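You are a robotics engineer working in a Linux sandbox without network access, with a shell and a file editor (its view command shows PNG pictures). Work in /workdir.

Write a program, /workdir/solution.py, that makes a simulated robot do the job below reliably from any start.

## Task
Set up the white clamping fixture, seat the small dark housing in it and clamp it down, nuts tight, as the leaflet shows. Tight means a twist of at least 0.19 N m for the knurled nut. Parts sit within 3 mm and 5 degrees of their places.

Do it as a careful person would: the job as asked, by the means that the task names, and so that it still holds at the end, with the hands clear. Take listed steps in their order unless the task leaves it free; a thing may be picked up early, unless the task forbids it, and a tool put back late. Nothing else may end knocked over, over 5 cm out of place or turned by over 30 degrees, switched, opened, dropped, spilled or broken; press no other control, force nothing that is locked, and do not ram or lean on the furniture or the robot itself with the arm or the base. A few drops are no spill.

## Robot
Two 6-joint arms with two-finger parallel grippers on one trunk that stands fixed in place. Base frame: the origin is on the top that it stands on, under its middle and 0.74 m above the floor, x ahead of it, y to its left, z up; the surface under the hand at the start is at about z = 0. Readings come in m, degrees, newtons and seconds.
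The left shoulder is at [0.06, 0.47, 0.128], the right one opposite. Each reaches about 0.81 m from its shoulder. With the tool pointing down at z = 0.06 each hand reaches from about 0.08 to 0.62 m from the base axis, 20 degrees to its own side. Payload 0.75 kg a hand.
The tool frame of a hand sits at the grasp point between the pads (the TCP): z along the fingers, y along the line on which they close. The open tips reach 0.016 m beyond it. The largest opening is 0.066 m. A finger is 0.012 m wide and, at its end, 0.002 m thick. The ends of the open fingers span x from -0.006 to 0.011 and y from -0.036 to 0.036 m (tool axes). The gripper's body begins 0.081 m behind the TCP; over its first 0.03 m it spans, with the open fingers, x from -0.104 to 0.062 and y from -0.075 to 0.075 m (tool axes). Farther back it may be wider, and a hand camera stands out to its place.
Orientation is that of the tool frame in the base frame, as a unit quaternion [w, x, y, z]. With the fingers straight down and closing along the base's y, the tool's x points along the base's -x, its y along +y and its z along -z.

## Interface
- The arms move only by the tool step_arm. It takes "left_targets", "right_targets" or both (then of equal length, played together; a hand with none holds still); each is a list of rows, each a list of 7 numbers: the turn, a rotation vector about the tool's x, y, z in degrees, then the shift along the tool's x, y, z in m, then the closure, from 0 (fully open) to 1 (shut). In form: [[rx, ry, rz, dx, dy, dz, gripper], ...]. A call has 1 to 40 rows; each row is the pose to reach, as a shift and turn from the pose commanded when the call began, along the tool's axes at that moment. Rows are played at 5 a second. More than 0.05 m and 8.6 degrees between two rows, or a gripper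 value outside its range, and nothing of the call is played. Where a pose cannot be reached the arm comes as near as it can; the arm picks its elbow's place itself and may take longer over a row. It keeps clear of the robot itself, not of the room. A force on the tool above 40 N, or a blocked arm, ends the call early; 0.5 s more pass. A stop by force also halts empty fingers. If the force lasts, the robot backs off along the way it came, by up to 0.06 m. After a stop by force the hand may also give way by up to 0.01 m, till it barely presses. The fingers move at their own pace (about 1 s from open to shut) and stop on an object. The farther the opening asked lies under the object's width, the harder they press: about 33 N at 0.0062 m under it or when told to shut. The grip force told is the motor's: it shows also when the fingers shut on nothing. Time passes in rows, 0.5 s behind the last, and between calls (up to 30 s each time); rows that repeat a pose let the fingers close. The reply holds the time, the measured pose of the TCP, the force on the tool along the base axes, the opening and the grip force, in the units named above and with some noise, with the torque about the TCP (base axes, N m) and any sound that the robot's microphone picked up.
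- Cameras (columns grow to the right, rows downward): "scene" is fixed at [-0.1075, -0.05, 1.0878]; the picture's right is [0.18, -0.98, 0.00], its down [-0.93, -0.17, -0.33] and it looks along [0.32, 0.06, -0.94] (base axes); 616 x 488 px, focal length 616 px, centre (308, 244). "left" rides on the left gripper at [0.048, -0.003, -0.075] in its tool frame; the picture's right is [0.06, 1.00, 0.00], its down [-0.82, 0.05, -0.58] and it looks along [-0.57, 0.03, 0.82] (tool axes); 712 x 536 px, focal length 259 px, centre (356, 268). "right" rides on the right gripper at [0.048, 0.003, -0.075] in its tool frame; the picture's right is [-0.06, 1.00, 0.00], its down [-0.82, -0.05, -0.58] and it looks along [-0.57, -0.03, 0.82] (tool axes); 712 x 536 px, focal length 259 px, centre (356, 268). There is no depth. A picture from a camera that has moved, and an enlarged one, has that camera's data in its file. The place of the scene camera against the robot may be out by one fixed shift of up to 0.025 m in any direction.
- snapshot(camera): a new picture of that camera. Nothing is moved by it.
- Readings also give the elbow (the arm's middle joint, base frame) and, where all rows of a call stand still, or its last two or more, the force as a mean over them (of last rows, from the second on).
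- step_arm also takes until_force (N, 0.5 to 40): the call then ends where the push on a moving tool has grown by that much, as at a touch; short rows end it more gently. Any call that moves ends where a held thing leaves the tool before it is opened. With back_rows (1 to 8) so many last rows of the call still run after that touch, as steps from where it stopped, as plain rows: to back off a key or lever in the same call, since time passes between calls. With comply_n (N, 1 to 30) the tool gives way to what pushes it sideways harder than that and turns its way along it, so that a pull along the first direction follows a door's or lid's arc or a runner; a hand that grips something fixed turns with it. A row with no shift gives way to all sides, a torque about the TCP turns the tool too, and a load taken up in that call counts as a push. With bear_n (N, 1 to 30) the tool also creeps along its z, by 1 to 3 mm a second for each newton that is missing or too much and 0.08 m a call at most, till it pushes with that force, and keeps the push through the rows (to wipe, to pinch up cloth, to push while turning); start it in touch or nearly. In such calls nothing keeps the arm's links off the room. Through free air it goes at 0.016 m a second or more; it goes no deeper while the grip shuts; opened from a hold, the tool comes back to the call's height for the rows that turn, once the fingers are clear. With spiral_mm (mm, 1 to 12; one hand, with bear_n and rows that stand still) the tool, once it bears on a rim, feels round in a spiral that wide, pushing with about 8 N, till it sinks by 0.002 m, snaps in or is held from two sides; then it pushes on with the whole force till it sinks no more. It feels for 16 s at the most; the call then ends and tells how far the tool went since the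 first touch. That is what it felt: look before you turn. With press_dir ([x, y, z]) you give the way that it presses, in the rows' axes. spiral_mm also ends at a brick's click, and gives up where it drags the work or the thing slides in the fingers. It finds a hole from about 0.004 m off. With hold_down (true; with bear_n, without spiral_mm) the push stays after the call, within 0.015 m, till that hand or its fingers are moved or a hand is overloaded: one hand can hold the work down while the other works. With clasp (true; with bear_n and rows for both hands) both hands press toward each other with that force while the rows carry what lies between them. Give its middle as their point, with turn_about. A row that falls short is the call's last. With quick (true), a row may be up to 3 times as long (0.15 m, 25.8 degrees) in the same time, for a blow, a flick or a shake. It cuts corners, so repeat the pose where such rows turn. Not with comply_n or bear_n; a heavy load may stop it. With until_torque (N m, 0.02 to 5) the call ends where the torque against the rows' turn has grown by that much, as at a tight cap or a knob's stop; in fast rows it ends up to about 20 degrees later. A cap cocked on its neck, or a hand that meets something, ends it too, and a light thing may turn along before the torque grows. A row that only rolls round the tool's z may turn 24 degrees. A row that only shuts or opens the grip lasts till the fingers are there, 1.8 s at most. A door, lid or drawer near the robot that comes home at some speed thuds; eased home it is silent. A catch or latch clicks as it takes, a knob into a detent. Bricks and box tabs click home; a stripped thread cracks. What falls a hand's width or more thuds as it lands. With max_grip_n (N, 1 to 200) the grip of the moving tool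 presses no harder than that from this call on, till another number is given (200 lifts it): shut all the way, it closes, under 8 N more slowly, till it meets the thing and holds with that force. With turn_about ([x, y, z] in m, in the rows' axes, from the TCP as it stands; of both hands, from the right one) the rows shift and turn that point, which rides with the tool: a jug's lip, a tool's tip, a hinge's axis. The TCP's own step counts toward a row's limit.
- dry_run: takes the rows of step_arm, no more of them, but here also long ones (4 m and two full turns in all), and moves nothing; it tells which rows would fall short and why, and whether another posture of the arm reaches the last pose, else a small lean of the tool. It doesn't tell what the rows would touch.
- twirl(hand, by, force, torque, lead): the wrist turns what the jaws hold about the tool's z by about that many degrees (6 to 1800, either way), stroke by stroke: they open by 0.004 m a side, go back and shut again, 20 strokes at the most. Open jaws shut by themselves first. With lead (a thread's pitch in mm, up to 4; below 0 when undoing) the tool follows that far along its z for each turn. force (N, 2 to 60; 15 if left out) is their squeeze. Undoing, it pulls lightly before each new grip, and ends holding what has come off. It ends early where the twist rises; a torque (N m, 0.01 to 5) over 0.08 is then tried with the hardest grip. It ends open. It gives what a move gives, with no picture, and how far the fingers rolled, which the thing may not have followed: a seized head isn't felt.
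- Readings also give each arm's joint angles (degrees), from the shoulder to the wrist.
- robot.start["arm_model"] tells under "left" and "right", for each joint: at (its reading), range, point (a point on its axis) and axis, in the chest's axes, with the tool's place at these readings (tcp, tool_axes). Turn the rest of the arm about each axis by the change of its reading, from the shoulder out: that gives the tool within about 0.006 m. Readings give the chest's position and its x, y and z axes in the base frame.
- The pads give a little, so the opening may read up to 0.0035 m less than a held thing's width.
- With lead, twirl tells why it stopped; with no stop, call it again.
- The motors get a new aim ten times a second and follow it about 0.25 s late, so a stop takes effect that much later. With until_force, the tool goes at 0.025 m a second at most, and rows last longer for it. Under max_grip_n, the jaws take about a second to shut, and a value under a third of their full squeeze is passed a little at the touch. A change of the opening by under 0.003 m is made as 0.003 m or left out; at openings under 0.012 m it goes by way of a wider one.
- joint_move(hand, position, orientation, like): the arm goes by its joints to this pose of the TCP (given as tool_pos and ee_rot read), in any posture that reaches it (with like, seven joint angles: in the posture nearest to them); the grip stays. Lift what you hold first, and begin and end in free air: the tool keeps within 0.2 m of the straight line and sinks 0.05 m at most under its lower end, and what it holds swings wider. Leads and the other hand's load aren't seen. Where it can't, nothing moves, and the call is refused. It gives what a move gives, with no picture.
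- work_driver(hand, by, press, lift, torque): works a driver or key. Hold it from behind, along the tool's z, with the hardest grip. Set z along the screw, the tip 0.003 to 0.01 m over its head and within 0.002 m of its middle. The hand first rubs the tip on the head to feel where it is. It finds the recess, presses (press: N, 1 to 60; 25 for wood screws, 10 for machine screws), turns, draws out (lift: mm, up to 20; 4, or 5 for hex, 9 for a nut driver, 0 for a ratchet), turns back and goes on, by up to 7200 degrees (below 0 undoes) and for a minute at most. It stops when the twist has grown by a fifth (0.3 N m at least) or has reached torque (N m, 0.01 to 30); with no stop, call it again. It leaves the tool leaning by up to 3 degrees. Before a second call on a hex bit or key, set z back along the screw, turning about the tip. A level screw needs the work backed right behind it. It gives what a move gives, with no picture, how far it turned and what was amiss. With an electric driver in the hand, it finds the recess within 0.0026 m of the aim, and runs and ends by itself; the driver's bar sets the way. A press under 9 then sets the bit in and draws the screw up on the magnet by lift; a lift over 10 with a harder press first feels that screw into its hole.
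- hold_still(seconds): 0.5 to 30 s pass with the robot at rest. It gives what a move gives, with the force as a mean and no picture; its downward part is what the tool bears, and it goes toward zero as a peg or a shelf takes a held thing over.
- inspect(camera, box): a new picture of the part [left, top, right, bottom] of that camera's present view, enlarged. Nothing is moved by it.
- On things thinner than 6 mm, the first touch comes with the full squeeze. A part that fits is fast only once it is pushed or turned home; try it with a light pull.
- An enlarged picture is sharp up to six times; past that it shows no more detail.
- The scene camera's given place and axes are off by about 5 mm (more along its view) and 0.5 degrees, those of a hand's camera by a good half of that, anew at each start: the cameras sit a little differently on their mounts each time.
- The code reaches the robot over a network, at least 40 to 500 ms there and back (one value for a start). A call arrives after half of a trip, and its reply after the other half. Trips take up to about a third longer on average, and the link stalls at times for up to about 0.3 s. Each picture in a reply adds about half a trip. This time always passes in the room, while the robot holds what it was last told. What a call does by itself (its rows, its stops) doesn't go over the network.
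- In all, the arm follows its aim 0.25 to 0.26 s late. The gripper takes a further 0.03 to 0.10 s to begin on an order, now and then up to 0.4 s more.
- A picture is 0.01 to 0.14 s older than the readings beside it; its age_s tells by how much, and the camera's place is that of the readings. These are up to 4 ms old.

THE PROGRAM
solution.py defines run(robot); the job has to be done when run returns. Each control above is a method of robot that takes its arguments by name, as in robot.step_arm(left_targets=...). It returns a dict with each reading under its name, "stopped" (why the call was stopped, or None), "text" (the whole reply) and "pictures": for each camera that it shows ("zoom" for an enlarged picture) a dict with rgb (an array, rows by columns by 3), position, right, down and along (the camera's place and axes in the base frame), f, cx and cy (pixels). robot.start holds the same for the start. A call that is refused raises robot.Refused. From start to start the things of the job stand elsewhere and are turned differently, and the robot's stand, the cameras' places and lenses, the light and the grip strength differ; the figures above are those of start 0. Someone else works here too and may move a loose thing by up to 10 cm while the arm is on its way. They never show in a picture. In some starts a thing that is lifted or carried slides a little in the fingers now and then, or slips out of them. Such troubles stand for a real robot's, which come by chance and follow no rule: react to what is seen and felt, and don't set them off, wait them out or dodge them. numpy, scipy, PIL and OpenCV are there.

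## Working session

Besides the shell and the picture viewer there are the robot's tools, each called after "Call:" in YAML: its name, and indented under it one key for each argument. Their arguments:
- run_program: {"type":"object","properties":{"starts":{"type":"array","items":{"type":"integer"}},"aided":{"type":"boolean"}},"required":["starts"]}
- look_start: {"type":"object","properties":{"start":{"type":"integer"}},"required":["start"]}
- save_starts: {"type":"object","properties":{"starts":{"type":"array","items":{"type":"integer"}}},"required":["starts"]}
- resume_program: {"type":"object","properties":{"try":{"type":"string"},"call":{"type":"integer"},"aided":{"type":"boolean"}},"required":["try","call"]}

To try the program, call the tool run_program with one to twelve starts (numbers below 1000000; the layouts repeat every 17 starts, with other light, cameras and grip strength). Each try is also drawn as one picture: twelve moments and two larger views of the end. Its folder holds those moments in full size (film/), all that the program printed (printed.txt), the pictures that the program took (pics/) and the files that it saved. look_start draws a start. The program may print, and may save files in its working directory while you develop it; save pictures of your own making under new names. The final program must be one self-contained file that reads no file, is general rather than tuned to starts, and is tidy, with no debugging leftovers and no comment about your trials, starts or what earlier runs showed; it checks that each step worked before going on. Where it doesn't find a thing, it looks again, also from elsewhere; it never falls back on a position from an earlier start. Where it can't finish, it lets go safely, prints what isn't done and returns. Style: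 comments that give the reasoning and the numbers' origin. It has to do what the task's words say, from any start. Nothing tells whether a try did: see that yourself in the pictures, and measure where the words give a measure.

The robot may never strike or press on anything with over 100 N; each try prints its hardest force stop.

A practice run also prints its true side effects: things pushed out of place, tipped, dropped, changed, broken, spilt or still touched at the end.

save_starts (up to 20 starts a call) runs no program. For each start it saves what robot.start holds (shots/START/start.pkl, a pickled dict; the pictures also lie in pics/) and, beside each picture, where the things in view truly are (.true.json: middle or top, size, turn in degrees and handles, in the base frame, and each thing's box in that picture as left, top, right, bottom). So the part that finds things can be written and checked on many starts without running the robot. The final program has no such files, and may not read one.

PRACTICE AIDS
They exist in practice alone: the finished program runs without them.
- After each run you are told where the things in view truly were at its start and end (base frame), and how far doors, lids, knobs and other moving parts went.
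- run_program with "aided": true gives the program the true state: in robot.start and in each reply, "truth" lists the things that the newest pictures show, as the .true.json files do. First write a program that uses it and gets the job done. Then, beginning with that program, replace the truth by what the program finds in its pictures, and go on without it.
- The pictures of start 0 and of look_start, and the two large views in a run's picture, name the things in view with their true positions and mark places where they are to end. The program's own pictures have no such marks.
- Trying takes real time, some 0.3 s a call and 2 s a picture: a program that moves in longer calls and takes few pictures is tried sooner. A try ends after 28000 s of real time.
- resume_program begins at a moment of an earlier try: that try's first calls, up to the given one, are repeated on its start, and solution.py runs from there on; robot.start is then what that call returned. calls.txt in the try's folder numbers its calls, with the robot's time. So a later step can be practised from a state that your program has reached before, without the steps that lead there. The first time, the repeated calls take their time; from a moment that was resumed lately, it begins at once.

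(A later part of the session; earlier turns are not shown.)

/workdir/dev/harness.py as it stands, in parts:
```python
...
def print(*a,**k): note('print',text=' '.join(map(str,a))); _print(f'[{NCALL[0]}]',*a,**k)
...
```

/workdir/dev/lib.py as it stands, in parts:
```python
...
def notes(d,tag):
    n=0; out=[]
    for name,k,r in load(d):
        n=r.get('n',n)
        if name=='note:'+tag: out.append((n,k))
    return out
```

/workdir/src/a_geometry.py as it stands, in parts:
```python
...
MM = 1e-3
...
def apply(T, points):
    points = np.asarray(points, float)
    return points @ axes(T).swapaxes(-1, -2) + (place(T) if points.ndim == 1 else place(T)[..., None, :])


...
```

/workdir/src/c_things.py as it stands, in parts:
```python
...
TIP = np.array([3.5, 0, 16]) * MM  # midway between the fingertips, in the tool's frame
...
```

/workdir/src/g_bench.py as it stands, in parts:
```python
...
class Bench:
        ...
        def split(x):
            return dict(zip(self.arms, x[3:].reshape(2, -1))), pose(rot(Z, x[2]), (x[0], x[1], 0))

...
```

```bash
cd /workdir; cat src/i_job.py
```

```text
# ---------------------------------------------------------------- the job

class Job:
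    def __init__(self, robot):
        self.link = Link(robot)
        self.bench = Bench(self.link)
        self.parked = set()
        self.seated = {}
        self.lost_near = None
        self.steps = [('find the fixture and the parts', 'get_ready')]
        for seat in SEATS:
            if seat.kind is HOUSING:
                self.steps.append(('make room round the housing', 'clear_the_way'))
            self.steps.append((f'put on a {seat.kind.name}', 'fill', seat))
            if seat.kind is NUT:
                self.steps.append(('run a nut down', 'run_down', seat))
        self.steps += [('tighten a nut', 'tighten', seat) for seat in SEATS if seat.kind is NUT]
        self.steps.append(('take the hands away', 'withdraw'))

    # -- moving

    def checked(self, arm, stopped):
        """Raises Trouble if a move was cut short or the part in the hand is gone."""
        if arm.part is not None and (arm.gap < 0.3 * min(arm.part.kind.width, 0.012) or 'left the' in (stopped or '')):
            part, arm.part = arm.part, None
            self.bench.loose.remove(part)
            self.lost_near = place(arm.tool()) * (1, 1, 0)
            raise Trouble(f'the {part.kind.name} slipped out of the hand ({stopped})')
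        if stopped:
            raise Trouble(f'the {arm.side} arm stopped: {stopped}')

    def line(self, arm, T, step=0.02, **options):
        self.checked(arm, arm.line(T, step, **options))

    def travel(self, arm, T, gap=None):
        """Takes the tool to a pose by a free way. Only one arm is out at a time; the other waits beside its foot."""
        for other in self.bench.arms:
            if other is not arm and self.parked:
                self.park(other)
        self.parked.discard(arm)
        arm.renew_aim()
        self.checked(arm, arm.follow(Relief(self.bench.things()).route(arm, arm.within(arm.solve(T))), gap=gap))

    def park(self, arm):
        if arm not in self.parked:
            arm.renew_aim()
            T = pose(pointing_down(arm.outward * 10 * DEG), (0.28, arm.outward * 0.52, 0.28))
            self.checked(arm, arm.follow(Relief(self.bench.things()).route(arm, arm.solve(T))))
            self.parked.add(arm)

    # -- getting to know the bench

    def get_ready(self):
        bench = self.bench
        for arm in bench.arms:
            self.park(arm)
            bench.measure_fingers(arm)
        view = bench.overview()
        fit = find_fixture(view)
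        if fit.support < 0.55:
            raise Trouble('the fixture is not to be seen')
        bench.fixture = pose(rot(Z, heading(fit.T)), place(fit.T) * (1, 1, 0))
        view.T = bench.scene_pose = bench.fixture @ inverse(fit.T) @ view.T
        leaflet = find_leaflet(view, bench.fixture)
        if leaflet.support > 0.6:
            bench.leaflet = inverse(bench.fixture) @ leaflet.T
        for arm in bench.arms:
            self.calibrate(arm)
        self.search(KINDS)
        note('stock', parts=[(p.kind.name, p.T, p.score) for p in bench.loose], fixture=bench.fixture)  # DEV

    def calibrate(self, arm):
        """Looks at the fixture from six quite different postures, and learns from that where the hand truly is."""
        bench, good = self.bench, 0
        # Turn of the waist from the fixture, how far short of it and how high the wrist is, and the camera's yaw.
        for side, short, height, yaw in ((0, 0.04, 0.5, 0), (-16, 0.03, 0.43, 10), (0, 0.2, 0.4, -50),
                                         (16, 0.02, 0.44, -90), (-6, 0.03, 0.43, -160), (4, 0.02, 0.46, 45)):
            middle = apply(bench.fixture, 0.05 * Z)
            way = (middle - arm.shoulder) * (1, 1, 0)
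            radius = min(length(way), np.sqrt(0.6 ** 2 - (height - arm.shoulder[2]) ** 2)) - short
            wrist = (arm.shoulder + radius * rot(Z, side * arm.outward * DEG) @ unit(way)) * (1, 1, 0) + height * Z
            R = pointing(middle - wrist, heading(bench.fixture) + yaw * arm.outward * DEG)
            T = pose(R, wrist + arm.HAND * R[:, 2])
            if Relief(bench.things()).room(arm, arm.within(arm.solve(T))[None], arm.gap)[0] < 0.015:
                continue
            self.travel(arm, T)
            view = bench.look(arm)
            fit = bench.fit_fixture(view, [3 * DEG] * 3 + [0.02] * 3, (24, 16, 12, 8, 5, 3, 2))
            if fit.support < 0.65 or not good:
                fit = max(fit, find_fixture(view, bench.fixture), key=lambda fit: fit.support)
            if fit.support > 0.6 and fit.points > 150:
                bench.sight(arm, view, fit)
                bench.calibrate()
                good += 1
        if good < 3:
            raise Trouble(f'the {arm.side} hand does not see the fixture')

    def search(self, kinds, near=None):
        """Looks for the missing parts of these kinds: with the scene camera, then with the hands from place to place."""
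        bench = self.bench
        for arm in bench.arms:
            self.park(arm)
        for point in box((0.12, 0.42), (-0.42, -0.14, 0.14, 0.42), [0]):
            bench.take_stock(bench.overview(point, 0.42), kinds)
        # First where the robot's head, the studs and the housing hide most from the scene camera.
        places = np.vstack([box([0.1], (0.12, -0.12), [0]), apply(bench.fixture, box([0.11], (0.1, -0.2), [0])),
                            box((0.2, 0.42), (0.35, -0.35, 0.1, -0.1, 0.5, -0.5), [0]), box([0.03], (0.28, -0.28), [0])])
        if near is not None:
            places = np.vstack([near, places[length(places - near).argsort()]])
        for point in places:
            if not bench.lacking(kinds):
                break
            arm, T = viewpoint(bench, point, 0.19)
            if arm is not None:
                self.travel(arm, T, arm.OPENING)
                bench.take_stock(bench.look(arm), bench.lacking(kinds))

    # -- handling a part

    def look_at_load(self, arm, anew=False):
        """Measures how the part lies in the hand; it may have turned as the fingers shut, or slid since."""
        part, tool = arm.part, arm.tool()
        kind, T = part.kind, tool @ part.held
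        view = self.bench.look(arm, apply(T, kind.height * Z), min(1.15 * kind.size + 0.02, 0.17))
        # Between the pads it can turn about the fingers' line and slide along them, and little else.
        grip = apply(tool, TIP - 0.003 * Z)
        freedom = np.block([[axes(tool), np.zeros((3, 3))], [np.cross(axes(tool).T, place(T) - grip).T, axes(tool)]])
        freedom = freedom * np.r_[np.array([4, 6, 3]) * DEG, np.array([3, 0.5, 1.5]) * MM]
        spread = freedom @ freedom.T
        fit = fit_part(view, kind, [T], spread)
        if fit.support < 0.75:
            changes = [(0, turn, 0, shift, 0, 0) for turn, shift in ((1.2, 0), (-1.2, 0), (3, 0), (-3, 0), (0, 1.3), (0, -1.3))]
            guesses = [nudged(T, freedom @ change) for change in np.array(changes)]
            if anew and kind is not HOUSING:
                roll = np.arctan2(part.held[1, 2], -part.held[2, 2])
                guesses += [turned(T, rot(tool[:3, 0], flat - roll), apply(T, kind.height / 2 * Z))
                            for flat in ([0] if abs(roll) < 14 * DEG else [0, roll / 2, np.sign(roll) * np.pi / 2])]
            fit = max(fit, fit_part(view, kind, guesses, spread), key=lambda fit: fit.support)
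        note('load', kind=kind.name, before=part.held, after=inverse(tool) @ fit.T, support=fit.support, gap=arm.gap)  # DEV
        if fit.support > 0.35:
            part.held = inverse(tool) @ fit.T
        part.T = tool @ part.held
        return fit.support > 0.35

    def look_closely(self, arm, part):
        """Renews the pose of the part in front of the hand."""
        bench, kind = self.bench, part.kind
        view = bench.look(arm, apply(part.T, kind.height * Z), kind.size + 0.04)
        found = [seen for seen in find_parts(view, kind, bench.ground(), True, 0.2 * (kind.sure > 0.55)) if apart(seen.T, part.T) < 0.025]
        if not found and kind is HOUSING:
            found = [seen for seen in [fit_part(view, kind, [part.T], [0.02, 0.02, 0.1, 0.005, 0.005, 0.004])] if seen.support > 0.6]
        if not found:
            bench.loose.remove(part)
            bench.mistaken.append(part)
            self.lost_near = place(part.T) * (1, 1, 0)
            bench.take_stock(bench.look(arm), [kind])
            raise Trouble(f'the {kind.name} is not where it was seen')
        note('pick', kind=kind.name, before=part.T, after=found[0].T, tool=arm.tool())  # DEV
        part.T, part.doubts, part.score = found[0].T, 0, max(part.score, 1)

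    def come_down(self, arm, z):
        """Lowers the fingertips to this level, and eases off if they press on what lies there."""
        for _ in range(2):
            drop = apply(arm.tool(), TIP)[2] - z
            if drop > 1.2 * MM and arm.read('contact_force')[2] < 6:
                arm.line(raised(arm.tool(), -drop), 0.008, free=False)
        for _ in range(3):
            if arm.read('contact_force')[2] > 14:  # more than the joints' friction shows
                arm.line(raised(arm.tool(), 0.5 * MM), free=False)

    def pick(self, arm, part, onward):
        """onward: what each of the part's grips will cost later on."""
        bench, kind = self.bench, part.kind
        for attempt in range(3):
            tools, cost = picks(arm, Relief(bench.things(without=[part])), part)
            T, cost = cheapest(tools, cost + onward[:, None])
            if not np.isfinite(cost):
                raise Trouble(f'the {arm.side} hand can not get at the {kind.name}')
            behind = T @ pose(p=-LOOK_BACK * Z)
            move = difference(behind, arm.tool())
            if attempt and length(move[3:]) < 0.015 and length(move[:3]) < 12 * DEG:
                break
            self.travel(arm, behind, arm.OPENING if kind is HOUSING else kind.gap)
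            self.look_closely(arm, part)
        # Stop just over the part, correct, then go down.
        over = kind.height - kind.tips + 3 * MM
        self.line(arm, raised(T, over), gap=kind.gap)
        arm.trim(raised(T, over), TIP, 0.7 * MM if kind.round else 1.2 * MM)
        self.come_down(arm, apply(T, TIP)[2])
        part.handicap[arm] = part.handicap.get(arm, 0) + 0.5
        if arm.grip(kind.width - 4 * MM if kind is PAD else 0):
            arm.line(raised(arm.tool(), 1 * MM), free=False)
            arm.grip(kind.width - 4 * MM if kind is PAD else 0)
        note('grip', kind=kind.name, want=T, got=arm.tool(), gap=arm.gap, force=arm.read('grasp_force'), F=arm.read('contact_force'))  # DEV
        if not 0.3 * min(kind.width, 0.012) < arm.gap < kind.width + 5 * MM or arm.read('grasp_force') < 3:
            raise Trouble(f'the fingers shut to {arm.gap / MM:.0f} mm on the {kind.name}')
        held = inverse(arm.tool()) @ part.T
        middle = apply(held, kind.height / 2 * Z) if kind is not HOUSING else apply(held, apply(inverse(part.T) @ T, TIP))
        arm.part, part.held = part, shifted(held, -middle[1] * Y)
        self.line(arm, raised(arm.tool(), 0.015), 0.008, free=False)
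        self.line(arm, raised(arm.tool(), 0.03 if kind is HOUSING else 0.015))
        self.look_at_load(arm, anew=True)

    def let_go(self, arm, rise):
        """Opens the fingers a little and draws them up."""
        part, arm.part = arm.part, None
        part.T, part.held = arm.tool() @ part.held, None
        arm.grip(HOUSING.gap if part.kind is HOUSING else min(arm.gap + 9 * MM, arm.OPENING))
        self.line(arm, raised(arm.tool(), rise), free=False)
        return part

    def put_down(self, arm, taker, onward=0):
        T = resting_place(self.bench, arm, taker, onward)
        self.travel(arm, raised(T, 0.025))
        held = arm.part.held
        self.look_at_load(arm)
        T = T @ held @ inverse(arm.part.held)
        T = raised(T, -min(apply(T @ arm.part.held, arm.part.kind.shape.corners)[:, 2].min(), apply(T, TIP_CORNERS)[:, 2].min()))
        self.line(arm, raised(T, 0.008), 0.01)
        self.come_down(arm, apply(T, TIP)[2])
        part = self.let_go(arm, 0.03)
        part.T = pose(rot(Z, heading(part.T)), place(part.T) * (1, 1, 0))
        part.handicap = {arm: 0 if taker is arm else 10}

    def aim_at(self, arm, seat, fixture):
        """The tool pose, nearest to the present one, that has the held part in its seat."""
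        part, goal = arm.part, fixture @ seat.T
        turn = wrap(heading(arm.tool() @ part.held) - heading(goal), 2 * np.pi / len(seat.kind.turns))
        yaw = heading(arm.tool() @ part.held) - heading(goal) - (0 if seat.kind.round else turn)
        return goal @ pose(rot(Z, yaw)) @ inverse(part.held)

    def insert(self, arm, seat, T):
        bench, part, kind = self.bench, arm.part, seat.kind
        self.travel(arm, raised(T, seat.hover))
        for attempt in range(5):
            self.look_at_load(arm)
            view = bench.look(arm)
            view.ignore(kind.shape, part.T)
            fit = bench.fit_fixture(view)
            fixture = fit.T if fit.support > 0.5 else bench.fixture
            T = self.aim_at(arm, seat, fixture)
            note('aim', kind=kind.name, fixture=bench.fixture, local=fit.T, support=fit.support, points=fit.points, T=T)  # DEV
            if length(difference(raised(T, seat.hover), arm.tool())[3:5]) > 4 * MM:
                self.line(arm, raised(T, seat.hover))
            self.line(arm, raised(T, seat.entry + 4 * MM), 0.008)
            if kind is HOUSING:
                self.look_at_load(arm)
                T = self.aim_at(arm, seat, fixture)
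            # Later tries feel round the place, in case the pictures are misread in the same way each time.
            arm.trim(shifted(T, (attempt > 1) * 1.2 * MM * rot(Z, 2.1 * attempt) @ X), place(part.held), 0.45 * MM)

            def height():
                return (arm.tool() @ part.held)[2, 3] - (fixture @ seat.T)[2, 3]

            inside = max(seat.entry - 9 * MM, seat.release)
            self.line(arm, raised(arm.tool(), inside - height()), 0.004, free=False)
            note('enter', kind=kind.name, short=height() - inside, off=difference(arm.tool() @ part.held, T @ part.held), force=arm.read('contact_force'))  # DEV
            if height() < inside + 3.5 * MM:
                break
            self.line(arm, raised(arm.tool(), seat.hover - height()), free=False)
        else:
            raise Trouble(f'the {kind.name} does not go in')
        if inside > seat.release:
            self.line(arm, raised(T, seat.release), 0.012, free=False)
        note('seated', kind=kind.name, short=height() - seat.release, off=difference(arm.tool() @ part.held, T @ part.held), force=arm.read('contact_force'))  # DEV
        self.let_go(arm, min(seat.hover, seat.entry + 0.02) - seat.release + 0.01)
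        self.confirm(arm, part, seat)

    def locate(self, arm, part, goal):
        """Fits a part that has been let go near this pose. The fixture, seen from the same spot, refines the calibration."""
        bench, kind = self.bench, part.kind
        arm.grip(arm.OPENING)
        view = bench.look(arm)
        view.ignore(kind.shape, bench.fixture @ goal)
        fit = bench.fit_fixture(view)
        if fit.support > 0.6 and fit.points > 100:
            bench.sight(arm, view, fit)
            bench.calibrate()
        goal = bench.fixture @ goal
        view = bench.look(arm, apply(goal, kind.height * Z), min(1.15 * kind.size + 0.02, 0.17))
        fit = fit_part(view, kind, [goal], [0.05, 0.05, 0.03, 0.001, 0.001, 0.004])
        note('confirm', kind=kind.name, support=fit.support, error=difference(fit.T, goal), points=fit.points)  # DEV
        return fit

    def confirm(self, arm, part, seat):
        """Checks in a picture that the part is in its seat."""
        bench, kind = self.bench, seat.kind
        goal = raised(seat.T, THREAD_START - seat.T[2, 3]) if kind is NUT else seat.T
        part.T = bench.fixture @ goal
        fit = self.locate(arm, part, goal)
        error = difference(fit.T, bench.fixture @ goal)
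        bench.loose.remove(part)
        if kind is not PAD and (fit.support < 0.3 or length(error[3:]) > 4 * MM):
            print('unconfirmed', kind.name, round(fit.support, 2), (error / MM).round(1))  # DEV
        part.T = bench.fixture @ goal
        bench.placed.append(part)
        self.seated[seat] = part

    def fill(self, seat):
        """Brings one part to its seat, by way of the mat if no single grip does for both ends."""
        bench, kind = self.bench, seat.kind
        for _ in range(4):
            if all(part.doubts for part in bench.spare(kind)):
                self.search([kind], self.lost_near)
            arm, part, onward, seater, later = choose(bench, seat)
            self.pick(arm, part, onward)
            T, cost = cheapest(*placings(arm, Relief(bench.things()), seat, bench.fixture, part.held[None]))
            note('plan', kind=kind.name, side=arm.side, cost=cost, relay=later.min() + RELAY, slant=slant(T))  # DEV
            if cost <= later.min() + RELAY + 0.5:
                return self.insert(arm, seat, T)
            self.put_down(arm, seater, later)
        raise Trouble(f'no grip of the {kind.name} suits its place')

    def clear_the_way(self):
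        for arm, part in hemmed_in(self.bench):
            self.pick(arm, part, np.zeros(len(grips(part.kind))))
            self.put_down(arm, arm)

    # -- nuts

    def turn_nut(self, nut, angle, twist, extra=0):
        """Turns a nut down by this angle, or till it takes this twist and then by the extra angle. Returns whether it did take it.

        The wrist alone turns, stroke by stroke, while the nut slides down between the pads. (The robot's own twirl
        lets this soft arm sink with every stroke.)
        """
        arm, T = round_stud(self.bench, nut, THREAD_START - 2 * MM, self.bench.arms)
        _, above = round_stud(self.bench, nut, THREAD_START + NUT.height + 8 * MM, [arm])
        self.travel(arm, above, NUT.gap)
        arm.trim(above, TIP * Z, 1.2 * MM)
        self.line(arm, T, 0.008)
        arm.trim(T, 0.008 * Z, 0.7 * MM)
        end, stopped = 160 * DEG, None
        while angle > DEG and not stopped:
            self.checked(arm, arm.play([arm.aim] + [arm.spun(-end)] * 3, [NUT.gap] * 3 + [0]))
            if abs(arm.gap - NUT.width) > 5 * MM:
                raise Trouble(f'the fingers shut to {arm.gap / MM:.0f} mm on a nut')
            stopped = arm.play([arm.spun(min(angle - end, end - extra))], until_torque=twist)
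            stroke = arm.joints()[5] + end
            angle -= stroke
            nut.T = raised(nut.T, -THREAD_LEAD * stroke / (2 * np.pi))
            note('stroke', left=angle / DEG, tip=apply(arm.tool(), TIP * Z) / MM, slant=slant(arm.tool()) / DEG, gap=arm.gap / MM, F=arm.read('contact_force'), M=arm.read('moment')[2])  # DEV
        if stopped and 'torque' not in stopped:
            self.checked(arm, stopped)
        if stopped and extra:
            self.checked(arm, arm.play(np.linspace(arm.aim, arm.spun(arm.aim[5] + extra), 5)[1:]))
            note('extra', gap=arm.gap / MM, F=arm.read('contact_force'), M=arm.read('moment')[2])  # DEV
        arm.grip(NUT.gap)
        self.checked(arm, arm.follow(arm.straight(pose(axes(above) @ rot(Z, arm.joints()[5] - arm.solve(above)[5]), place(above))), 0.015, free=False))
        return bool(stopped)

    def run_down(self, seat):
        """A bar rocks on the housing's tube. So its first nut only goes down to where the bar is level; the second draws it tight."""
        nut, level = self.seated[seat], seat.T[2, 3]
        second = sum(other.kind is NUT and other.T[1, 3] == seat.T[1, 3] for other in self.seated) == 2
        # The turns are counted from the thread's start; that tells the nut's height better than a picture from above.
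        tight = self.turn_nut(nut, 2 * np.pi * (nut.T[2, 3] - level + 3 * MM * second) / THREAD_LEAD, 0.22)
        note('nut', z=nut.T[2, 3] / MM, tight=tight)  # DEV
        if nut.T[2, 3] > level + 2 * MM or second and not tight:
            raise Trouble('a nut does not go down as it should')

    def tighten(self, seat):
        """0.19 N m are asked for. Stopping at 0.27 leaves room for the reading's error, and a last 15 degrees add some 0.1."""
        if not self.turn_nut(self.seated[seat], 900 * DEG, 0.27, 15 * DEG):
            raise Trouble('a nut does not get tight')

    # -- the whole job

    def recover(self):
        """Frees the hands after a step has gone wrong."""
        for arm in self.bench.arms:
            if arm not in self.parked:
                if arm.part is None:
                    arm.grip(min(arm.gap + 0.012, arm.OPENING))
                arm.line(raised(arm.tool(), 0.03), free=False)
                if arm.part is not None:
                    self.put_down(arm, arm)

    def persist(self, step, *arguments, tries=5):
        for attempt in range(tries):
            try:
                if attempt:
                    self.recover()
                return step(*arguments)
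            except Trouble as trouble:
                if attempt == tries - 1:
                    raise
                print(f'Trying again: {trouble}.')

    def give_up(self, trouble):
        print(f'Giving up: {trouble}. Not done:', '; '.join(step[0] for step in self.steps) + '.')
        for step in (self.recover, self.withdraw):
            try:
                self.persist(step, tries=2)
            except Trouble as trouble:
                print(f'The hands are not clear: {trouble}.')

    def withdraw(self):
        for arm in self.bench.arms:
            self.park(arm)

    def work(self):
        while self.steps:
            checkpoint(self, self.steps[0][0])  # DEV
            _, step, *arguments = self.steps[0]
            self.persist(getattr(self, step), *arguments)
            self.steps.pop(0)


def run(robot):
    job = Job(robot)
    try:
        job.work()
    except Trouble as trouble:
        job.give_up(trouble)
```

```bash
cd /workdir; cat dev/lib.py dev/show.py dev/trace.py dev/pics.py dev/p1.py dev/ed.py dev/x2.py; ls runs; ls runs/018*
```

```text
import sys; sys.path.insert(0,'/workdir/dev')
from util import *
import types, glob, json, time
def note(*a,**k): pass
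def checkpoint(*a,**k): pass
for f in sorted(glob.glob('/workdir/src/*.py')): exec(compile(open(f).read(),f,'exec'))
np.set_printoptions(suppress=True,linewidth=170,precision=3)
def shot(s):
    st=pickle.load(open(f'/workdir/shots/{s}/start.pkl','rb')); T={}
    for c in ('scene','left','right'):
        for t in json.load(open(f'/workdir/shots/{s}/pics/000_{c}.true.json'))['things']: T[(t['name'],tuple(t['centre']))]=t
    return st,list(T.values())
def draw(v,shape,T,im=None,col=(0,255,0),sp=4):
    im=v.rgb.copy() if im is None else im
    for u in shape.edge_points(v,T,sp)[1]: cv2.circle(im,tuple(np.round(u*16).astype(int)),10,col,-1,cv2.LINE_AA,4)
    return im
def views_of(d):
    """(meta, picture) for every picture that has a view note"""
    L=load(d); out=[]; last=None
    for n,k,r in L:
        if r['pictures'] and n!='start': last=list(r['pictures'].values())[0]; last['truth']=r.get('truth'); last['n']=r.get('n')
        if n=='note:view': out.append((k,last))
    st=L[0][2]
    for p in st['pictures'].values(): img(p)
    return L,st,out
def mkview(B,k,p):
    img(p); v=View(p,k['T'],B.mats[k['side']])
    if k['side']!='scene': v.ignore(finger_shape(k['gap']),k['tool'],1.2*MM/.1*v.f)
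    return v
TRUTH={'locating cup':CUP,'nose pad':PAD,'small axle housing':HOUSING,'brass packing piece':PACKING,'vee saddle':SADDLE,'clamp bar':BAR,'thick washer':WASHER,'knurled nut':NUT}
def true_pose(t):
    k=TRUTH[t['name']]; yaw=t['yaw']+(90 if k in (PACKING,SADDLE,BAR) else 0)
    return pose(rot(Z,yaw*DEG),np.array(t['centre'])-[0,0,k.height/2])
def anchored(run,s):
    """views of a stage-1 run with cameras anchored at the true fixture"""
    import os
    c=f'/workdir/tmp/anch_{run}_{s}.pkl'
    L,st,V=views_of(f'{run}_start{s}'); B=Bench(Link(types.SimpleNamespace(start=st))); tr=shot(s%17)[1]
    F=pose(p=np.array([t for t in tr if t['name']=='nose pad'][0]['centre'])*[1,1,0]+[-.08,-.257,0]); B.fixture=F
    vs=[mkview(B,*x) for x in V[2:]]
    if os.path.exists(c): Ts=pickle.load(open(c,'rb'))
    else:
        T=F@inverse(find_fixture(vs[0],F).T)@vs[0].T
        for v in vs[:10]: v.T=T
        f=fit_shape(FIXTURE,vs[1:10],F,[.02]*6,(8,5,3,2)); T=F@inverse(f.T)@T
        Ts=[T]*10+[F@inverse(find_fixture(v,F).T)@v.T for v in vs[10:]]; pickle.dump(Ts,open(c,'wb'))
    for v,T in zip(vs,Ts): v.T=T
    return B,vs,tr
def view_at(d,ns):
    L,st,V=views_of(d); B=Bench(Link(types.SimpleNamespace(start=st)))
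    out={p['n']:(mkview(B,k,p),k,p.get('truth')) for k,p in V if p['n'] in ns}
    return [out[n] for n in ns]
def notes(d,tag):
    n=0; out=[]
    for name,k,r in load(d):
        n=r.get('n',n)
        if name=='note:'+tag: out.append((n,k))
    return out
from lib import *
# show.py run [first last] : a compact account of a run's notes
def f(v,s=MM,n=1): return '('+','.join(f'{x/s:.{n}f}' for x in np.ravel(v))+')'
def dd(d): return f(d[:3],DEG)+f(d[3:])
def main(d,a=0,b=10**9,only=None):
    L=load(d); n=0; truth=[]; t=0
    for name,k,r in L:
        if 'n' in r: n=r['n']
        if r.get('truth'): truth=r['truth']
        t=r.get('time',t)
        if not a<=n<=b: continue
        s=None; tag=name[5:]
        if only and tag not in only and name not in only: continue
        if tag=='pick': s=f"{k['kind']} moved {dd(difference(k['after'],k['before']))} at {f(place(k['after']),n=0)} slant {slant(k['tool'])/DEG:.0f}"
        elif tag=='grip': s=f"{k['kind']} off {dd(difference(k['got'],k['want']))} gap {k['gap']/MM:.1f} F {k['force']} {k.get('F')}"
        elif tag=='load': s=f"{k['kind']} change {dd(difference(k['after'],k['before']))} sup {k['support']:.2f} gap {k['gap']/MM:.1f}"
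        elif tag=='aim': s=f"{k['kind']} local {dd(difference(k['local'],k['fixture']))} sup {k['support']:.2f} n {k['points']}"
        elif tag in('enter','seated'): s=f"{k['kind']} short {k['short']/MM:.1f} off {dd(k['off'])} F {k['force']}"
        elif tag=='confirm': s=f"{k['kind']} sup {k['support']:.2f} err {dd(k['error'])} n {k['points']}"
        elif tag=='trim': s=f(k['error'][0],DEG,2)+f(k['error'][1:],MM,2)
        elif tag=='plan': s=f"{k['kind']} {k['side']} cost {k['cost']:.1f} relay {k['relay']:.1f} slant {k['slant']/DEG:.0f}"
        elif tag=='print': s=k['text'][:200]
        elif tag=='checkpoint': s=f"{k['tag']} left {k['left']} t {t}"
        elif tag=='lag' and only: s=f"{k['side']} missed {f(k['missed'],DEG,2)}"
        elif tag=='found' and only: s=f"{k['kind']} {f(place(k['T']),n=0)} tilt {tilt(k['T'])/DEG:.0f} sup {k['support']:.2f} match {k['match']:.2f}"
        elif name.startswith('note:') and tag not in('lag','found','view','cal','stock','fingers'): s=' '.join(f'{a}={np.round(v,3) if not isinstance(v,(str,bool,type(None))) else v}' for a,v in k.items())
        elif r.get('stopped'): tag=name; s=r['stopped']
        if s: print(n,tag,s)
if __name__=='__main__':
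    A=sys.argv[1:]; main(A[0],int(A[1]) if len(A)>1 else 0,int(A[2]) if len(A)>2 else 10**9,A[3:] or None)
from lib import *
from show import f,dd
import zlib,io,os
def job_at(d,n,st):
    ns=sorted(int(p.split('_')[-1][:-3]) for p in glob.glob(f'/workdir/runs/{d}/state_*.pz')); m=max([x for x in ns if x<=n] or ns[:1])
    link=Link(types.SimpleNamespace(start=st))
    class U(pickle.Unpickler):
        def persistent_load(self,i):
            return {'kind':lambda:[k for k in KINDS if k.name==i[1]][0],'seat':lambda:SEATS[i[1]],'link':lambda:link,'class':lambda:globals()[i[1]]}[i[0]]()
    return U(io.BytesIO(zlib.decompress(open(f'/workdir/runs/{d}/state_{m}.pz','rb').read()))).load()
if __name__=='__main__':
  d,a,b=sys.argv[1],int(sys.argv[2]),int(sys.argv[3]); L=load(d); J=job_at(d,a,L[0][2]); n=0
  for name,k,r in L:
    n=r.get('n',n)
    if a<=n<=b and 'left_tool_pos' in r:
        J.link.state=r; side=k.get('hand') or ('left' if 'left_targets' in k else 'right'); arm=J.bench.arms[side=='right']; T=arm.tool()
        print(n,name,len(k.get(side+'_targets',[])),side[0],'t',r['time'],'tip',f(apply(T,TIP)),'yaw',f(heading(T),DEG),'q',f(arm.joints(),DEG,2),'gap',f(arm.gap),'F',r[side+'_contact_force'],r['stopped'] or '')
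from lib import *
# pics.py run cols scale n n n ... : the pictures of these calls
d=sys.argv[1]; ns=list(map(int,sys.argv[4:])); L=load(d); P={r['n']:list(r['pictures'].values())[0] for n,k,r in L if r.get('n') in ns and r['pictures']}
ns=[n for n in ns if n in P]; tile([img(P[n]) for n in ns],int(sys.argv[2]),'/workdir/tmp/a.png',float(sys.argv[3]),ns)
from lib import *
# offline planner test on the truth
def bench_of(s):
    st,tr=shot(s); B=Bench(Link(types.SimpleNamespace(start=st)))
    B.fixture=pose(p=np.array([t for t in tr if t['name']=='nose pad'][0]['centre'])*[1,1,0]+[-.08,-.257,0])
    B.loose=[Part(TRUTH[t['name']],true_pose(t)) for t in tr if t['name'] in TRUTH]
    v=View(st['pictures']['scene'],B.scene_pose,B.mats['scene']); f=find_leaflet(v,B.fixture)
    if f.support>.5: B.leaflet=inverse(B.fixture)@f.T
    return B
if __name__=='__main__':
  for s in map(int,sys.argv[1:]):
    B=bench_of(s); out=[]; t0=time.time()
    for seat in SEATS:
        k=seat.kind
        if k is HOUSING:
            for arm,part in hemmed_in(B):
                tools,cost=picks(arm,Relief(B.things(without=[part])),part); T,c=cheapest(tools,cost); arm.part=part; part.held=inverse(T)@part.T
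                part.T=resting_place(B,arm,arm)@part.held; arm.part=part.held=None; out.append(f'MOVE {part.kind.name} {c:.1f} to {place(part.T)[:2]}')
        if not B.spare(k):
            held=inverse(grips(k)); r=Relief(B.things())
            out.append(f'{k.name.split()[-1]}:none({min(placings(a,r,seat,B.fixture,held)[1].min() for a in B.arms):.1f})'); B.placed.append(Part(k,B.fixture@seat.T)); continue
        try:
            arm,part,onward,seater,later=choose(B,seat); relay=later.min()+RELAY
            tools,cost=picks(arm,Relief(B.things(without=[part])),part); T,c=cheapest(tools,cost+onward[:,None])
            held=inverse(T)@part.T
            P,c2=cheapest(*placings(arm,Relief(B.things(without=[part])),seat,B.fixture,held[None]))
            tag=''
            if c2>relay+.5:
                arm.part=part; part.held=held
                try:
                    part.T=resting_place(B,arm,seater,later)@held; part.T=pose(rot(Z,heading(part.T)),place(part.T)*(1,1,0)); arm.part=part.held=None
                    tag=f'R{place(part.T)[:2].round(2)}{(picks(seater,Relief(B.things(without=[part])),part)[1].min(1)+later).min():.1f}'
                except Trouble: tag='NOREST'
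                arm.part=part.held=None
            out.append(f'{k.name.split()[-1]}:{arm.side[0]}{c:.1f}/{c2:.1f} s{slant(T)/DEG:.0f}/{slant(P)/DEG:.0f}{tag}')
        except Trouble as e:
            out.append(f'{k.name}:FAIL'); part=B.spare(k)[0]
        B.loose.remove(part); part.T=B.fixture@seat.T; B.placed.append(part)
    for p in B.placed[-4:]:
        a,T=round_stud(B,p,.166,B.arms); out.append(f'{a.side[0]}{slant(T)/DEG:.0f}')
    print(s,B.fixture[:2,3],round(time.time()-t0),' '.join(out),flush=True)
def sub(p,*pairs):
    p='/workdir/src/'+p if '/' not in p else p
    s=open(p).read()
    for a,b in zip(pairs[::2],pairs[1::2]):
        assert s.count(a)==1,(p,a,s.count(a)); s=s.replace(a,b)
    open(p,'w').write(s)
def between(p,a,b,new):
    p='/workdir/src/'+p if '/' not in p else p
    s=open(p).read(); assert s.count(a)==1,(a,s.count(a)); i=s.index(a); j=len(s) if b is None else s.index(b,i); open(p,'w').write(s[:i]+new+s[j:])
def tell(arm,tag,r=None):
    T=arm.tool(); tr=[(round(t['centre'][2]*1e3),t['yaw']) for t in arm.link.state.get('truth',[]) if t['name']=='knurled nut' and length(np.array(t['centre'])-place(T))<.03]
    print(tag,(apply(T,[0,0,.016])/MM).round(1),'spin',round(arm.joints()[5]/DEG,1),'lag',round((arm.aim-arm.joints())[5]/DEG,1),'gap',round(arm.gap/MM,1),'F',arm.read('contact_force'),'M',arm.read('moment')[2],tr,r and r[:130] or '')
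def screw(self,arm,seat):
    second=SEATS.index(seat)%2==0
    tell(arm,'entered'); left=(3000 if second else 2200)*DEG; top=160*DEG
    while left>1e-3:
        by=min(top-arm.aim[5],left); a=arm.joints()[5]
        r=arm.play([arm.spun(arm.aim[5]+by)],0,until_torque=0.25); left-=by if not r else arm.joints()[5]-a
        tell(arm,f'left {left/DEG:.0f}',r)
        if r: break
        if left>1e-3:
            arm.play([arm.aim,arm.spun(-top),arm.spun(-top),arm.spun(-top)],[.034,.034,.034,0])
    if second:
        arm.play([arm.aim,arm.spun(-60*DEG),arm.spun(-60*DEG),arm.spun(-60*DEG)],[.034,.034,.034,0]); tell(arm,'regrip')
        checkpoint(self,'x')
        for k in range(14):
            r=arm.play([arm.spun(arm.aim[5]+4*DEG)]*2,0); tell(arm,'step',r)
            if abs(arm.read('moment')[2])>.7: break
        print(arm.link.state['text'][-300:])
        self.link.picture('scene')
        raise SystemExit
Job.screw=screw
def _run(robot):
    job=restore(robot,'/workdir/runs/012_start10/state_383.pz')
    for p in job.bench.placed:
        if p.kind is BAR: p.T=raised(p.T,-2.5*MM)
    job.work()
002_start1
003_start7
004_start7
005_start11
005_start13
005_start7
006_start13
006_start2
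007_start13
008_start13
009_start0
009_start12
009_start2
010_start0
010_start10
010_start11
010_start12
010_start13
010_start2
010_start5
010_start8
011_start10
011_start13
012_start10
012_start13
013_start10
014_start10
015_start10
016_start10
016_start3
017_start3
017_start9
018_start1
018_start13
018_start3
018_start5
runs/018_start1:
calls.txt
film
film.png
log.pk
pics
printed.txt
solution.py
state_0.pz
state_117.pz
state_139.pz
state_164.pz
state_218.pz
state_262.pz
state_276.pz
state_299.pz
state_319.pz
state_41.pz
state_80.pz

runs/018_start13:
calls.txt
film
film.png
log.pk
pics
printed.txt
solution.py
state_0.pz
state_41.pz
state_62.pz

runs/018_start3:
calls.txt
film
film.png
log.pk
pics
printed.txt
solution.py
state_0.pz
state_41.pz
state_72.pz

runs/018_start5:
calls.txt
film
film.png
log.pk
pics
printed.txt
solution.py
state_0.pz
state_125.pz
state_148.pz
state_43.pz
state_82.pz
```

```bash
cd /workdir/dev; python show.py 018_start13 55 140; python trace.py 018_start13 62 80; cat ../runs/018_start13/printed.txt | cut -c1-300
```

```text
55 trim (0.00)(0.76,-0.05)
56 trim (0.06)(0.06,0.06)
57 enter locating cup short 2.0 off (-0.4,-0.4,-0.4)(0.3,-1.4,2.5) F [-0.7, 0.5, -0.9]
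57 seated locating cup short 2.0 off (-0.4,-0.4,-0.4)(0.3,-1.4,2.5) F [-0.7, 0.5, -0.9]
62 confirm locating cup sup 0.74 err (0.0,0.3,0.3)(-0.6,0.6,0.2) n 486
62 checkpoint put on a nose pad left 26 t 129.3
64 pick nose pad moved (-0.1,0.6,-3.6)(-0.3,0.0,0.8) at (454,294,23) slant 13
65 trim (-0.08)(0.31,-1.67)
66 trim (0.03)(-0.91,1.10)
67 trim (0.11)(-0.70,0.22)
70 grip nose pad off (-0.5,-0.4,-0.0)(1.2,-0.3,1.0) gap 35.0 F 0.0 [-0.1, -0.2, -0.3]
70 print Trying again: the fingers shut to 35 mm on the nose pad.
75 print Trying again: the nose pad is not where it was seen.
131 print Trying again: the nose pad is not where it was seen.
63 step_arm 20 l t 135.1 tip (444.8,293.1,69.1) yaw (-176.1) q (-27.45,10.74,105.39,7.80,54.26,-34.60) gap (53.0) F [0.0, 0.1, 0.3] 
65 step_arm 7 l t 137.6 tip (453.0,295.4,30.4) yaw (-179.6) q (-25.98,15.52,106.61,6.61,48.50,-29.61) gap (53.0) F [-0.8, 0.9, 0.3] 
66 step_arm 3 l t 138.9 tip (454.2,292.7,30.6) yaw (-179.6) q (-25.98,15.54,106.59,5.98,47.85,-29.22) gap (53.0) F [-0.7, 0.2, -0.1] 
67 step_arm 3 l t 140.1 tip (454.0,293.5,30.5) yaw (-179.7) q (-26.01,15.53,106.62,6.29,47.98,-29.32) gap (53.0) F [-0.2, -0.4, 0.2] 
68 step_arm 3 l t 141.3 tip (453.6,293.7,30.4) yaw (-179.7) q (-26.01,15.53,106.62,6.28,48.10,-29.36) gap (53.0) F [-0.1, 0.0, -0.3] 
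69 step_arm 3 l t 142.5 tip (454.7,293.5,25.0) yaw (-179.6) q (-25.97,16.10,106.99,6.41,46.89,-29.53) gap (53.0) F [-0.3, 0.8, 0.3] 
70 step_arm 1 l t 143.6 tip (454.6,293.3,25.0) yaw (-179.6) q (-25.98,16.11,107.00,6.38,46.88,-29.53) gap (35.0) F [-0.1, -0.2, -0.3] 
71 step_arm 1 l t 144.6 tip (454.5,293.3,24.9) yaw (-179.7) q (-26.00,16.11,107.01,6.40,46.87,-29.50) gap (46.9) F [0.0, -0.6, -0.4] 
72 step_arm 6 l t 146.4 tip (456.2,292.7,54.6) yaw (-179.7) q (-25.99,13.53,104.37,5.87,51.98,-28.65) gap (46.9) F [1.0, -0.2, -1.0] 
73 step_arm 3 l t 148.1 tip (443.4,292.7,67.4) yaw (-179.8) q (-27.02,11.04,105.13,6.28,54.72,-29.62) gap (53.0) F [2.3, 0.0, 1.0] 
76 step_arm 1 l t 149.8 tip (443.0,291.7,67.6) yaw (-179.7) q (-27.00,11.01,105.12,5.88,54.71,-29.52) gap (65.0) F [1.4, -1.4, -0.4] 
77 step_arm 6 l t 151.7 tip (443.1,290.4,97.7) yaw (-179.6) q (-27.04,8.82,101.91,5.20,59.98,-28.77) gap (65.0) F [-0.4, 0.0, -1.6] 
78 step_arm 15 l t 155.4 tip (277.1,519.6,264.7) yaw (-170.2) q (13.49,-24.40,103.88,-1.09,101.66,5.07) gap (65.0) F [0.8, -1.4, -0.5] 
[70] Trying again: the fingers shut to 35 mm on the nose pad.
[75] Trying again: the nose pad is not where it was seen.
[131] Trying again: the nose pad is not where it was seen.
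[187] Trying again: the nose pad is not where it was seen.
[243] Giving up: the nose pad is not where it was seen. Not done: put on a nose pad; put on a packing piece; put on a packing piece; put on a vee saddle; put on a vee saddle; make room round the housing; put on a housing; put on a clamp bar; put on a clamp bar; put on a thick washer; put on a thick 
```

```bash
cd /workdir/dev; python show.py 018_start3 70 130;  python trace.py 018_start3 72 90; python show.py 017_start9 55 100; python show.py 018_start1 76 100;  python show.py 018_start5 78 100
```

```text
72 confirm locating cup sup 0.92 err (-0.1,1.4,0.1)(-0.6,-0.4,0.5) n 508
72 checkpoint put on a nose pad left 26 t 142.9
74 pick nose pad moved (-0.4,0.5,-2.2)(-0.9,0.5,1.1) at (448,198,23) slant 10
76 pick nose pad moved (0.2,-0.2,0.2)(0.4,-0.2,0.0) at (449,197,23) slant 9
77 trim (-0.03)(0.42,-0.00)
79 grip nose pad off (-0.2,-0.1,0.2)(0.2,-0.8,0.5) gap 35.0 F 0.1 [1.2, -0.8, 0.8]
79 print Trying again: the fingers shut to 35 mm on the nose pad.
84 print Trying again: the nose pad is not where it was seen.
88 pick nose pad moved (-0.0,0.3,8.0)(-0.1,0.3,-1.5) at (452,183,20) slant 9
91 print Trying again: the nose pad is not where it was seen.
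73 step_arm 21 l t 149.0 tip (444.3,198.3,71.7) yaw (-13.2) q (-37.65,19.20,91.81,4.56,59.48,151.37) gap (53.1) F [-0.1, 0.6, 0.9] 
75 step_arm 7 l t 151.4 tip (443.8,196.1,70.3) yaw (-1.3) q (-38.58,20.41,90.09,5.98,61.48,138.07) gap (53.1) F [-1.3, -0.3, -0.4] 
77 step_arm 7 l t 153.7 tip (449.1,197.5,30.0) yaw (-0.5) q (-38.20,24.37,92.11,6.67,55.99,136.81) gap (53.1) F [-1.4, 1.2, 0.7] 
78 step_arm 3 l t 154.9 tip (449.4,197.6,24.5) yaw (-0.4) q (-38.18,24.85,92.48,6.79,55.10,136.59) gap (53.1) F [-1.2, 1.4, 1.2] 
79 step_arm 1 l t 156.1 tip (449.8,196.7,24.4) yaw (-0.3) q (-38.17,24.86,92.50,6.61,54.82,136.58) gap (35.0) F [1.2, -0.8, 0.8] 
80 step_arm 1 l t 157.0 tip (449.8,196.9,24.3) yaw (-0.4) q (-38.19,24.87,92.51,6.72,54.83,136.60) gap (46.9) F [0.7, -0.2, 0.3] 
81 step_arm 6 l t 158.8 tip (450.6,196.2,52.6) yaw (-0.3) q (-38.18,22.80,89.93,6.37,59.54,137.07) gap (46.9) F [0.6, -1.4, -0.7] 
82 step_arm 3 l t 160.4 tip (443.1,196.7,66.4) yaw (-0.7) q (-38.71,20.77,90.32,6.30,61.30,137.11) gap (53.1) F [1.4, -1.7, -0.7] 
85 step_arm 1 l t 161.8 tip (442.9,196.8,66.4) yaw (-0.7) q (-38.72,20.76,90.33,6.30,61.36,137.11) gap (65.0) F [0.6, -0.9, -1.0] 
86 step_arm 6 l t 163.6 tip (444.1,196.2,96.4) yaw (-0.4) q (-38.72,19.07,86.93,6.16,66.30,137.38) gap (65.0) F [1.5, -1.1, -1.0] 
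87 step_arm 3 l t 165.2 tip (446.6,181.1,69.7) yaw (-2.5) q (-40.01,22.40,87.12,6.50,62.42,137.71) gap (53.1) F [1.5, -0.2, 1.0] 
89 step_arm 18 l t 169.7 tip (453.7,175.0,67.3) yaw (80.7) q (-41.01,33.86,68.39,7.91,81.49,54.58) gap (53.1) F [2.1, -1.8, -0.8] 
56 load locating cup change (0.1,-0.4,-0.2)(-1.2,-0.1,1.4) sup 0.96 gap 53.6
56 plan locating cup right cost 1.6 relay 3.2 slant 18
59 load locating cup change (-0.6,1.0,0.0)(0.7,0.3,-0.6) sup 0.96 gap 53.6
60 aim locating cup local (-0.4,0.3,-0.2)(0.8,-2.4,0.1) sup 0.81 n 442
61 trim (0.18)(-0.23,3.03)
62 trim (0.08)(-0.93,0.24)
63 trim (-0.07)(0.88,0.32)
65 enter locating cup short 1.4 off (0.7,0.0,0.2)(0.2,0.2,1.9) F [-0.1, 2.4, 1.7]
65 seated locating cup short 1.4 off (0.7,0.0,0.2)(0.2,0.2,1.9) F [-0.1, 2.4, 1.7]
70 confirm locating cup sup 0.92 err (-0.7,-0.2,-0.5)(0.5,-1.8,1.6) n 513
70 checkpoint put on a nose pad left 25 t 150.5
73 pick nose pad moved (-0.0,0.5,-1.5)(-0.3,0.5,3.0) at (446,93,25) slant 0
74 trim (-0.15)(-1.15,1.43)
75 trim (0.40)(-0.53,0.88)
76 trim (0.37)(0.29,-0.79)
80 grip nose pad off (-0.1,0.2,-0.4)(0.2,0.6,-0.4) gap 38.4 F 23.8 [-1.0, -0.1, -0.1]
83 load nose pad change (0.2,0.0,0.3)(0.9,0.0,0.2) sup 0.93 gap 38.4
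83 plan nose pad left cost inf relay 2.9 slant 0
85 load nose pad change (0.1,0.6,-0.6)(0.0,-0.0,-0.2) sup 0.85 gap 38.4
92 pick nose pad moved (0.1,-0.1,16.1)(1.2,-1.3,0.4) at (223,9,0) slant 6
93 trim (0.01)(-1.50,-0.52)
94 trim (-0.10)(0.37,-0.76)
95 trim (-0.19)(-0.84,0.29)
98 grip nose pad off (-0.5,0.0,0.1)(0.5,-1.0,0.2) gap 36.0 F 6.7 [-1.3, -3.0, -0.4]
80 confirm locating cup sup 0.91 err (-0.8,-0.3,-0.1)(0.2,-0.1,1.4) n 509
80 checkpoint put on a nose pad left 26 t 171.4
82 pick nose pad moved (-0.8,0.3,-2.8)(-0.9,-0.1,0.6) at (351,90,23) slant 13
83 trim (-0.29)(1.43,-0.95)
84 trim (-0.18)(2.14,2.25)
85 trim (-0.08)(0.82,0.64)
88 grip nose pad off (-0.5,-0.5,-0.2)(-0.4,-0.4,-5.9) gap 37.2 F 11.0 [3.0, 6.3, 0.8]
91 load nose pad change (-0.4,-0.3,-0.8)(-0.6,0.2,0.7) sup 0.85 gap 37.2
91 plan nose pad right cost inf relay 2.9 slant 13
93 load nose pad change (0.3,-0.0,0.7)(-0.1,-0.0,0.2) sup 0.84 gap 37.0
99 pick nose pad moved (-0.4,-0.2,44.7)(-0.6,-1.6,0.6) at (455,-352,1) slant 6
100 trim (-0.00)(-0.32,0.61)
82 confirm locating cup sup 0.93 err (-0.2,-0.4,-0.1)(-0.4,0.9,1.8) n 506
82 checkpoint put on a nose pad left 26 t 172.5
85 pick nose pad moved (0.2,0.2,-0.4)(0.0,0.4,1.3) at (454,142,23) slant 0
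86 trim (0.10)(-0.30,0.72)
87 trim (-0.13)(-0.05,-0.83)
88 trim (-0.12)(-0.56,-0.44)
91 grip nose pad off (-0.2,-0.5,0.2)(0.4,-0.1,-0.2) gap 38.4 F 20.5 [-0.5, -0.2, 2.1]
94 load nose pad change (0.2,-0.5,-1.1)(-0.1,0.0,0.9) sup 0.88 gap 38.4
94 plan nose pad left cost inf relay 2.9 slant 0
96 load nose pad change (-1.4,-0.1,1.2)(-0.2,-0.1,0.1) sup 0.81 gap 38.4
```

```bash
cd /workdir/dev; cat util.py; python trace.py 018_start1 82 90; cat > t24.py <<'E'
from lib import *
from show import f,dd
for d in sys.argv[1:]:
    out=[]
    for n,k in notes(d,'grip'):
        if 'F' in k: out.append(f"{k['kind'].split()[-1][:4]} w{apply(k['want'],TIP)[2]/MM:.1f} g{apply(k['got'],TIP)[2]/MM:.1f} Fz{k['F'][2]:.0f} gap{k['gap']/MM:.1f}")
    print(d,' | '.join(out))
E
python t24.py 016_start10 016_start3 017_start3 017_start9 018_start1 018_start5
```

```text
import pickle, cv2, numpy as np, glob
def load(d):
    L=pickle.load(open(f'/workdir/runs/{d}/log.pkl','rb')); return L
def img(p):
    if 'rgb' not in p: p['rgb']=cv2.imdecode(p['png'],1)[:,:,::-1].copy()
    return p['rgb']
def pics(L):
    out=[]; st=None
    for i,(n,k,r) in enumerate(L):
        if 'left_tool_pos' in r: st=r
        for c,p in r['pictures'].items():
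            p['cam']=k.get('camera',c); p['i']=i; p['st']=st; p['zoom']=c=='zoom'; out.append(p)
    return out
def tile(ims,cols,out,scale=1,labels=None):
    h=max(i.shape[0] for i in ims); w=max(i.shape[1] for i in ims); T=[]
    for j,i in enumerate(ims):
        if i.ndim==2: i=np.dstack([i]*3)
        t=np.zeros((h,w,3),np.uint8); t[:i.shape[0],:i.shape[1]]=i[:,:,::-1]
        if scale!=1: t=cv2.resize(t,None,fx=scale,fy=scale,interpolation=cv2.INTER_AREA if scale<1 else cv2.INTER_CUBIC)
        if labels: cv2.putText(t,str(labels[j]),(4,14),0,0.45,(0,255,255),1)
        T.append(t)
    while len(T)%cols: T.append(T[0]*0)
    cv2.imwrite(out,np.vstack([np.hstack(T[i:i+cols]) for i in range(0,len(T),cols)]))
def load(d):
    import os
    if os.path.exists(f'/workdir/runs/{d}/log.pkl'): return pickle.load(open(f'/workdir/runs/{d}/log.pkl','rb'))
    L=[]
    with open(f'/workdir/runs/{d}/log.pk','rb') as f:
        while True:
            try: L.append(pickle.load(f))
            except (EOFError,pickle.UnpicklingError): return L
_load=load
def load(d):
    L=_load(d); i=[n for n,k,r in L].index('start'); return [L[i]]+L[:i]+L[i+1:]
83 step_arm 7 r t 180.5 tip (349.3,90.5,37.3) yaw (-119.7) q (62.52,58.92,27.51,2.00,79.80,3.72) gap (53.0) F [-2.6, -6.0, -0.3] 
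84 step_arm 3 r t 181.7 tip (348.6,87.3,34.5) yaw (-119.8) q (62.52,58.99,27.78,1.80,80.38,3.80) gap (53.0) F [-2.1, -5.2, -0.4] 
85 step_arm 3 r t 182.9 tip (350.0,89.0,28.7) yaw (-119.9) q (62.50,59.17,28.58,1.73,79.00,3.91) gap (53.0) F [2.4, 6.1, 0.7] 
86 step_arm 3 r t 184.1 tip (351.3,90.1,31.1) yaw (-120.0) q (62.52,59.02,28.50,1.48,78.70,4.09) gap (53.0) F [-2.2, -3.9, -0.7] 
87 step_arm 3 r t 185.4 tip (350.5,89.0,17.7) yaw (-120.2) q (62.52,59.36,30.31,1.53,77.16,4.31) gap (53.0) F [3.4, 6.8, -1.2] 
88 step_arm 1 r t 186.6 tip (350.5,89.1,17.8) yaw (-120.2) q (62.52,59.32,30.39,1.53,77.07,4.31) gap (37.2) F [3.0, 6.3, 0.8] 
89 step_arm 7 r t 188.6 tip (350.2,88.8,29.2) yaw (-120.0) q (62.49,60.21,26.38,1.67,80.56,4.04) gap (37.2) F [2.1, 2.9, -0.4] 
90 step_arm 3 r t 189.8 tip (349.7,87.6,42.9) yaw (-120.1) q (62.50,62.08,19.99,1.62,85.60,4.00) gap (37.2) F [-0.1, -1.0, -0.1] 
016_start10 
016_start3 
017_start3 cup w17.1 g16.9 Fz1 gap53.5 | cup w17.1 g17.1 Fz1 gap53.5 | cup w17.3 g17.3 Fz0 gap53.5 | cup w17.3 g17.1 Fz1 gap53.5 | cup w17.1 g16.8 Fz1 gap53.5
017_start9 cup w17.6 g19.2 Fz-1 gap53.6 | pad w25.0 g24.7 Fz-0 gap38.4 | pad w0.9 g1.1 Fz-0 gap36.0 | piec w4.8 g1.9 Fz0 gap13.3 | piec w1.7 g1.4 Fz0 gap13.4 | piec w0.1 g-0.6 Fz-1 gap13.3 | sadd w1.4 g1.4 Fz-0 gap13.4 | sadd w1.8 g3.6 Fz1 gap13.4 | hous w113.1 g112.3 Fz-0 gap6.1 | bar w4.8 g4.9 Fz0 gap13.6 | bar w4.6 g4.3 Fz1 gap13.6 | wash w0.6 g0.2 Fz-0 gap21.0 | wash w1.7 g2.2 Fz0 gap19.4 | wash w1.4 g1.4 Fz2 gap21.0 | wash w0.4 g0.5 Fz0 gap19.5 | wash w3.7 g3.5 Fz3 gap19.4 | wash w0.6 g0.2 Fz0 gap19.5 | nut w4.4 g4.1 Fz2 gap24.3 | nut w5.2 g5.0 Fz1 gap23.5
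018_start1 cup w17.7 g17.4 Fz2 gap53.2 | cup w18.0 g12.7 Fz-1 gap53.2 | pad w23.7 g17.8 Fz1 gap37.2 | pad w1.2 g1.5 Fz-0 gap35.8 | piec w8.1 g9.2 Fz2 gap13.2 | piec w8.8 g6.7 Fz-0 gap13.2 | sadd w0.7 g0.8 Fz2 gap13.6 | sadd w5.1 g6.6 Fz-0 gap13.2 | sadd w0.0 g0.3 Fz1 gap13.6 | sadd w5.9 g7.1 Fz6 gap13.6 | sadd w2.3 g2.4 Fz2 gap13.6 | bar w6.8 g7.6 Fz-0 gap13.6 | hous w112.1 g112.7 Fz2 gap6.4 | bar w4.9 g5.8 Fz1 gap13.6
018_start5 cup w16.5 g15.5 Fz2 gap52.6 | cup w19.4 g18.6 Fz3 gap53.2 | pad w23.3 g23.0 Fz2 gap38.4 | pad w2.4 g3.3 Fz-0 gap35.9 | piec w11.0 g11.7 Fz3 gap13.5
```

```bash
cd /workdir/dev; python pics.py 018_start13 3 0.6 64 74 75; python show.py 018_start13 62 135 found
```

```text
64 found nose pad (454,294,23) tilt 1 sup 0.90 match 0.89
74 found nose pad (455,284,22) tilt 0 sup 0.19 match 0.85
75 found nose pad (457,282,22) tilt 0 sup 0.23 match 0.87
85 found nose pad (455,282,22) tilt 0 sup 0.36 match 0.88
86 found nose pad (454,282,22) tilt 0 sup 0.41 match 0.88
88 found nose pad (457,283,22) tilt 0 sup 0.45 match 0.89
90 found nose pad (456,284,22) tilt 0 sup 0.37 match 0.86
94 found nose pad (458,284,12) tilt 0 sup 0.43 match 0.49
96 found nose pad (456,286,22) tilt 0 sup 0.21 match 0.72
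98 found nose pad (454,286,22) tilt 0 sup 0.35 match 0.79
100 found nose pad (263,-627,0) tilt 0 sup 0.00 match 0.51
110 found nose pad (450,283,22) tilt 0 sup 0.30 match 0.78
115 found nose pad (468,278,12) tilt 0 sup 0.12 match 0.47
119 found nose pad (249,-597,0) tilt 0 sup 0.23 match 0.61
130 found nose pad (455,285,23) tilt 0 sup 0.16 match 0.81
131 found nose pad (455,284,22) tilt 0 sup 0.22 match 0.85
```

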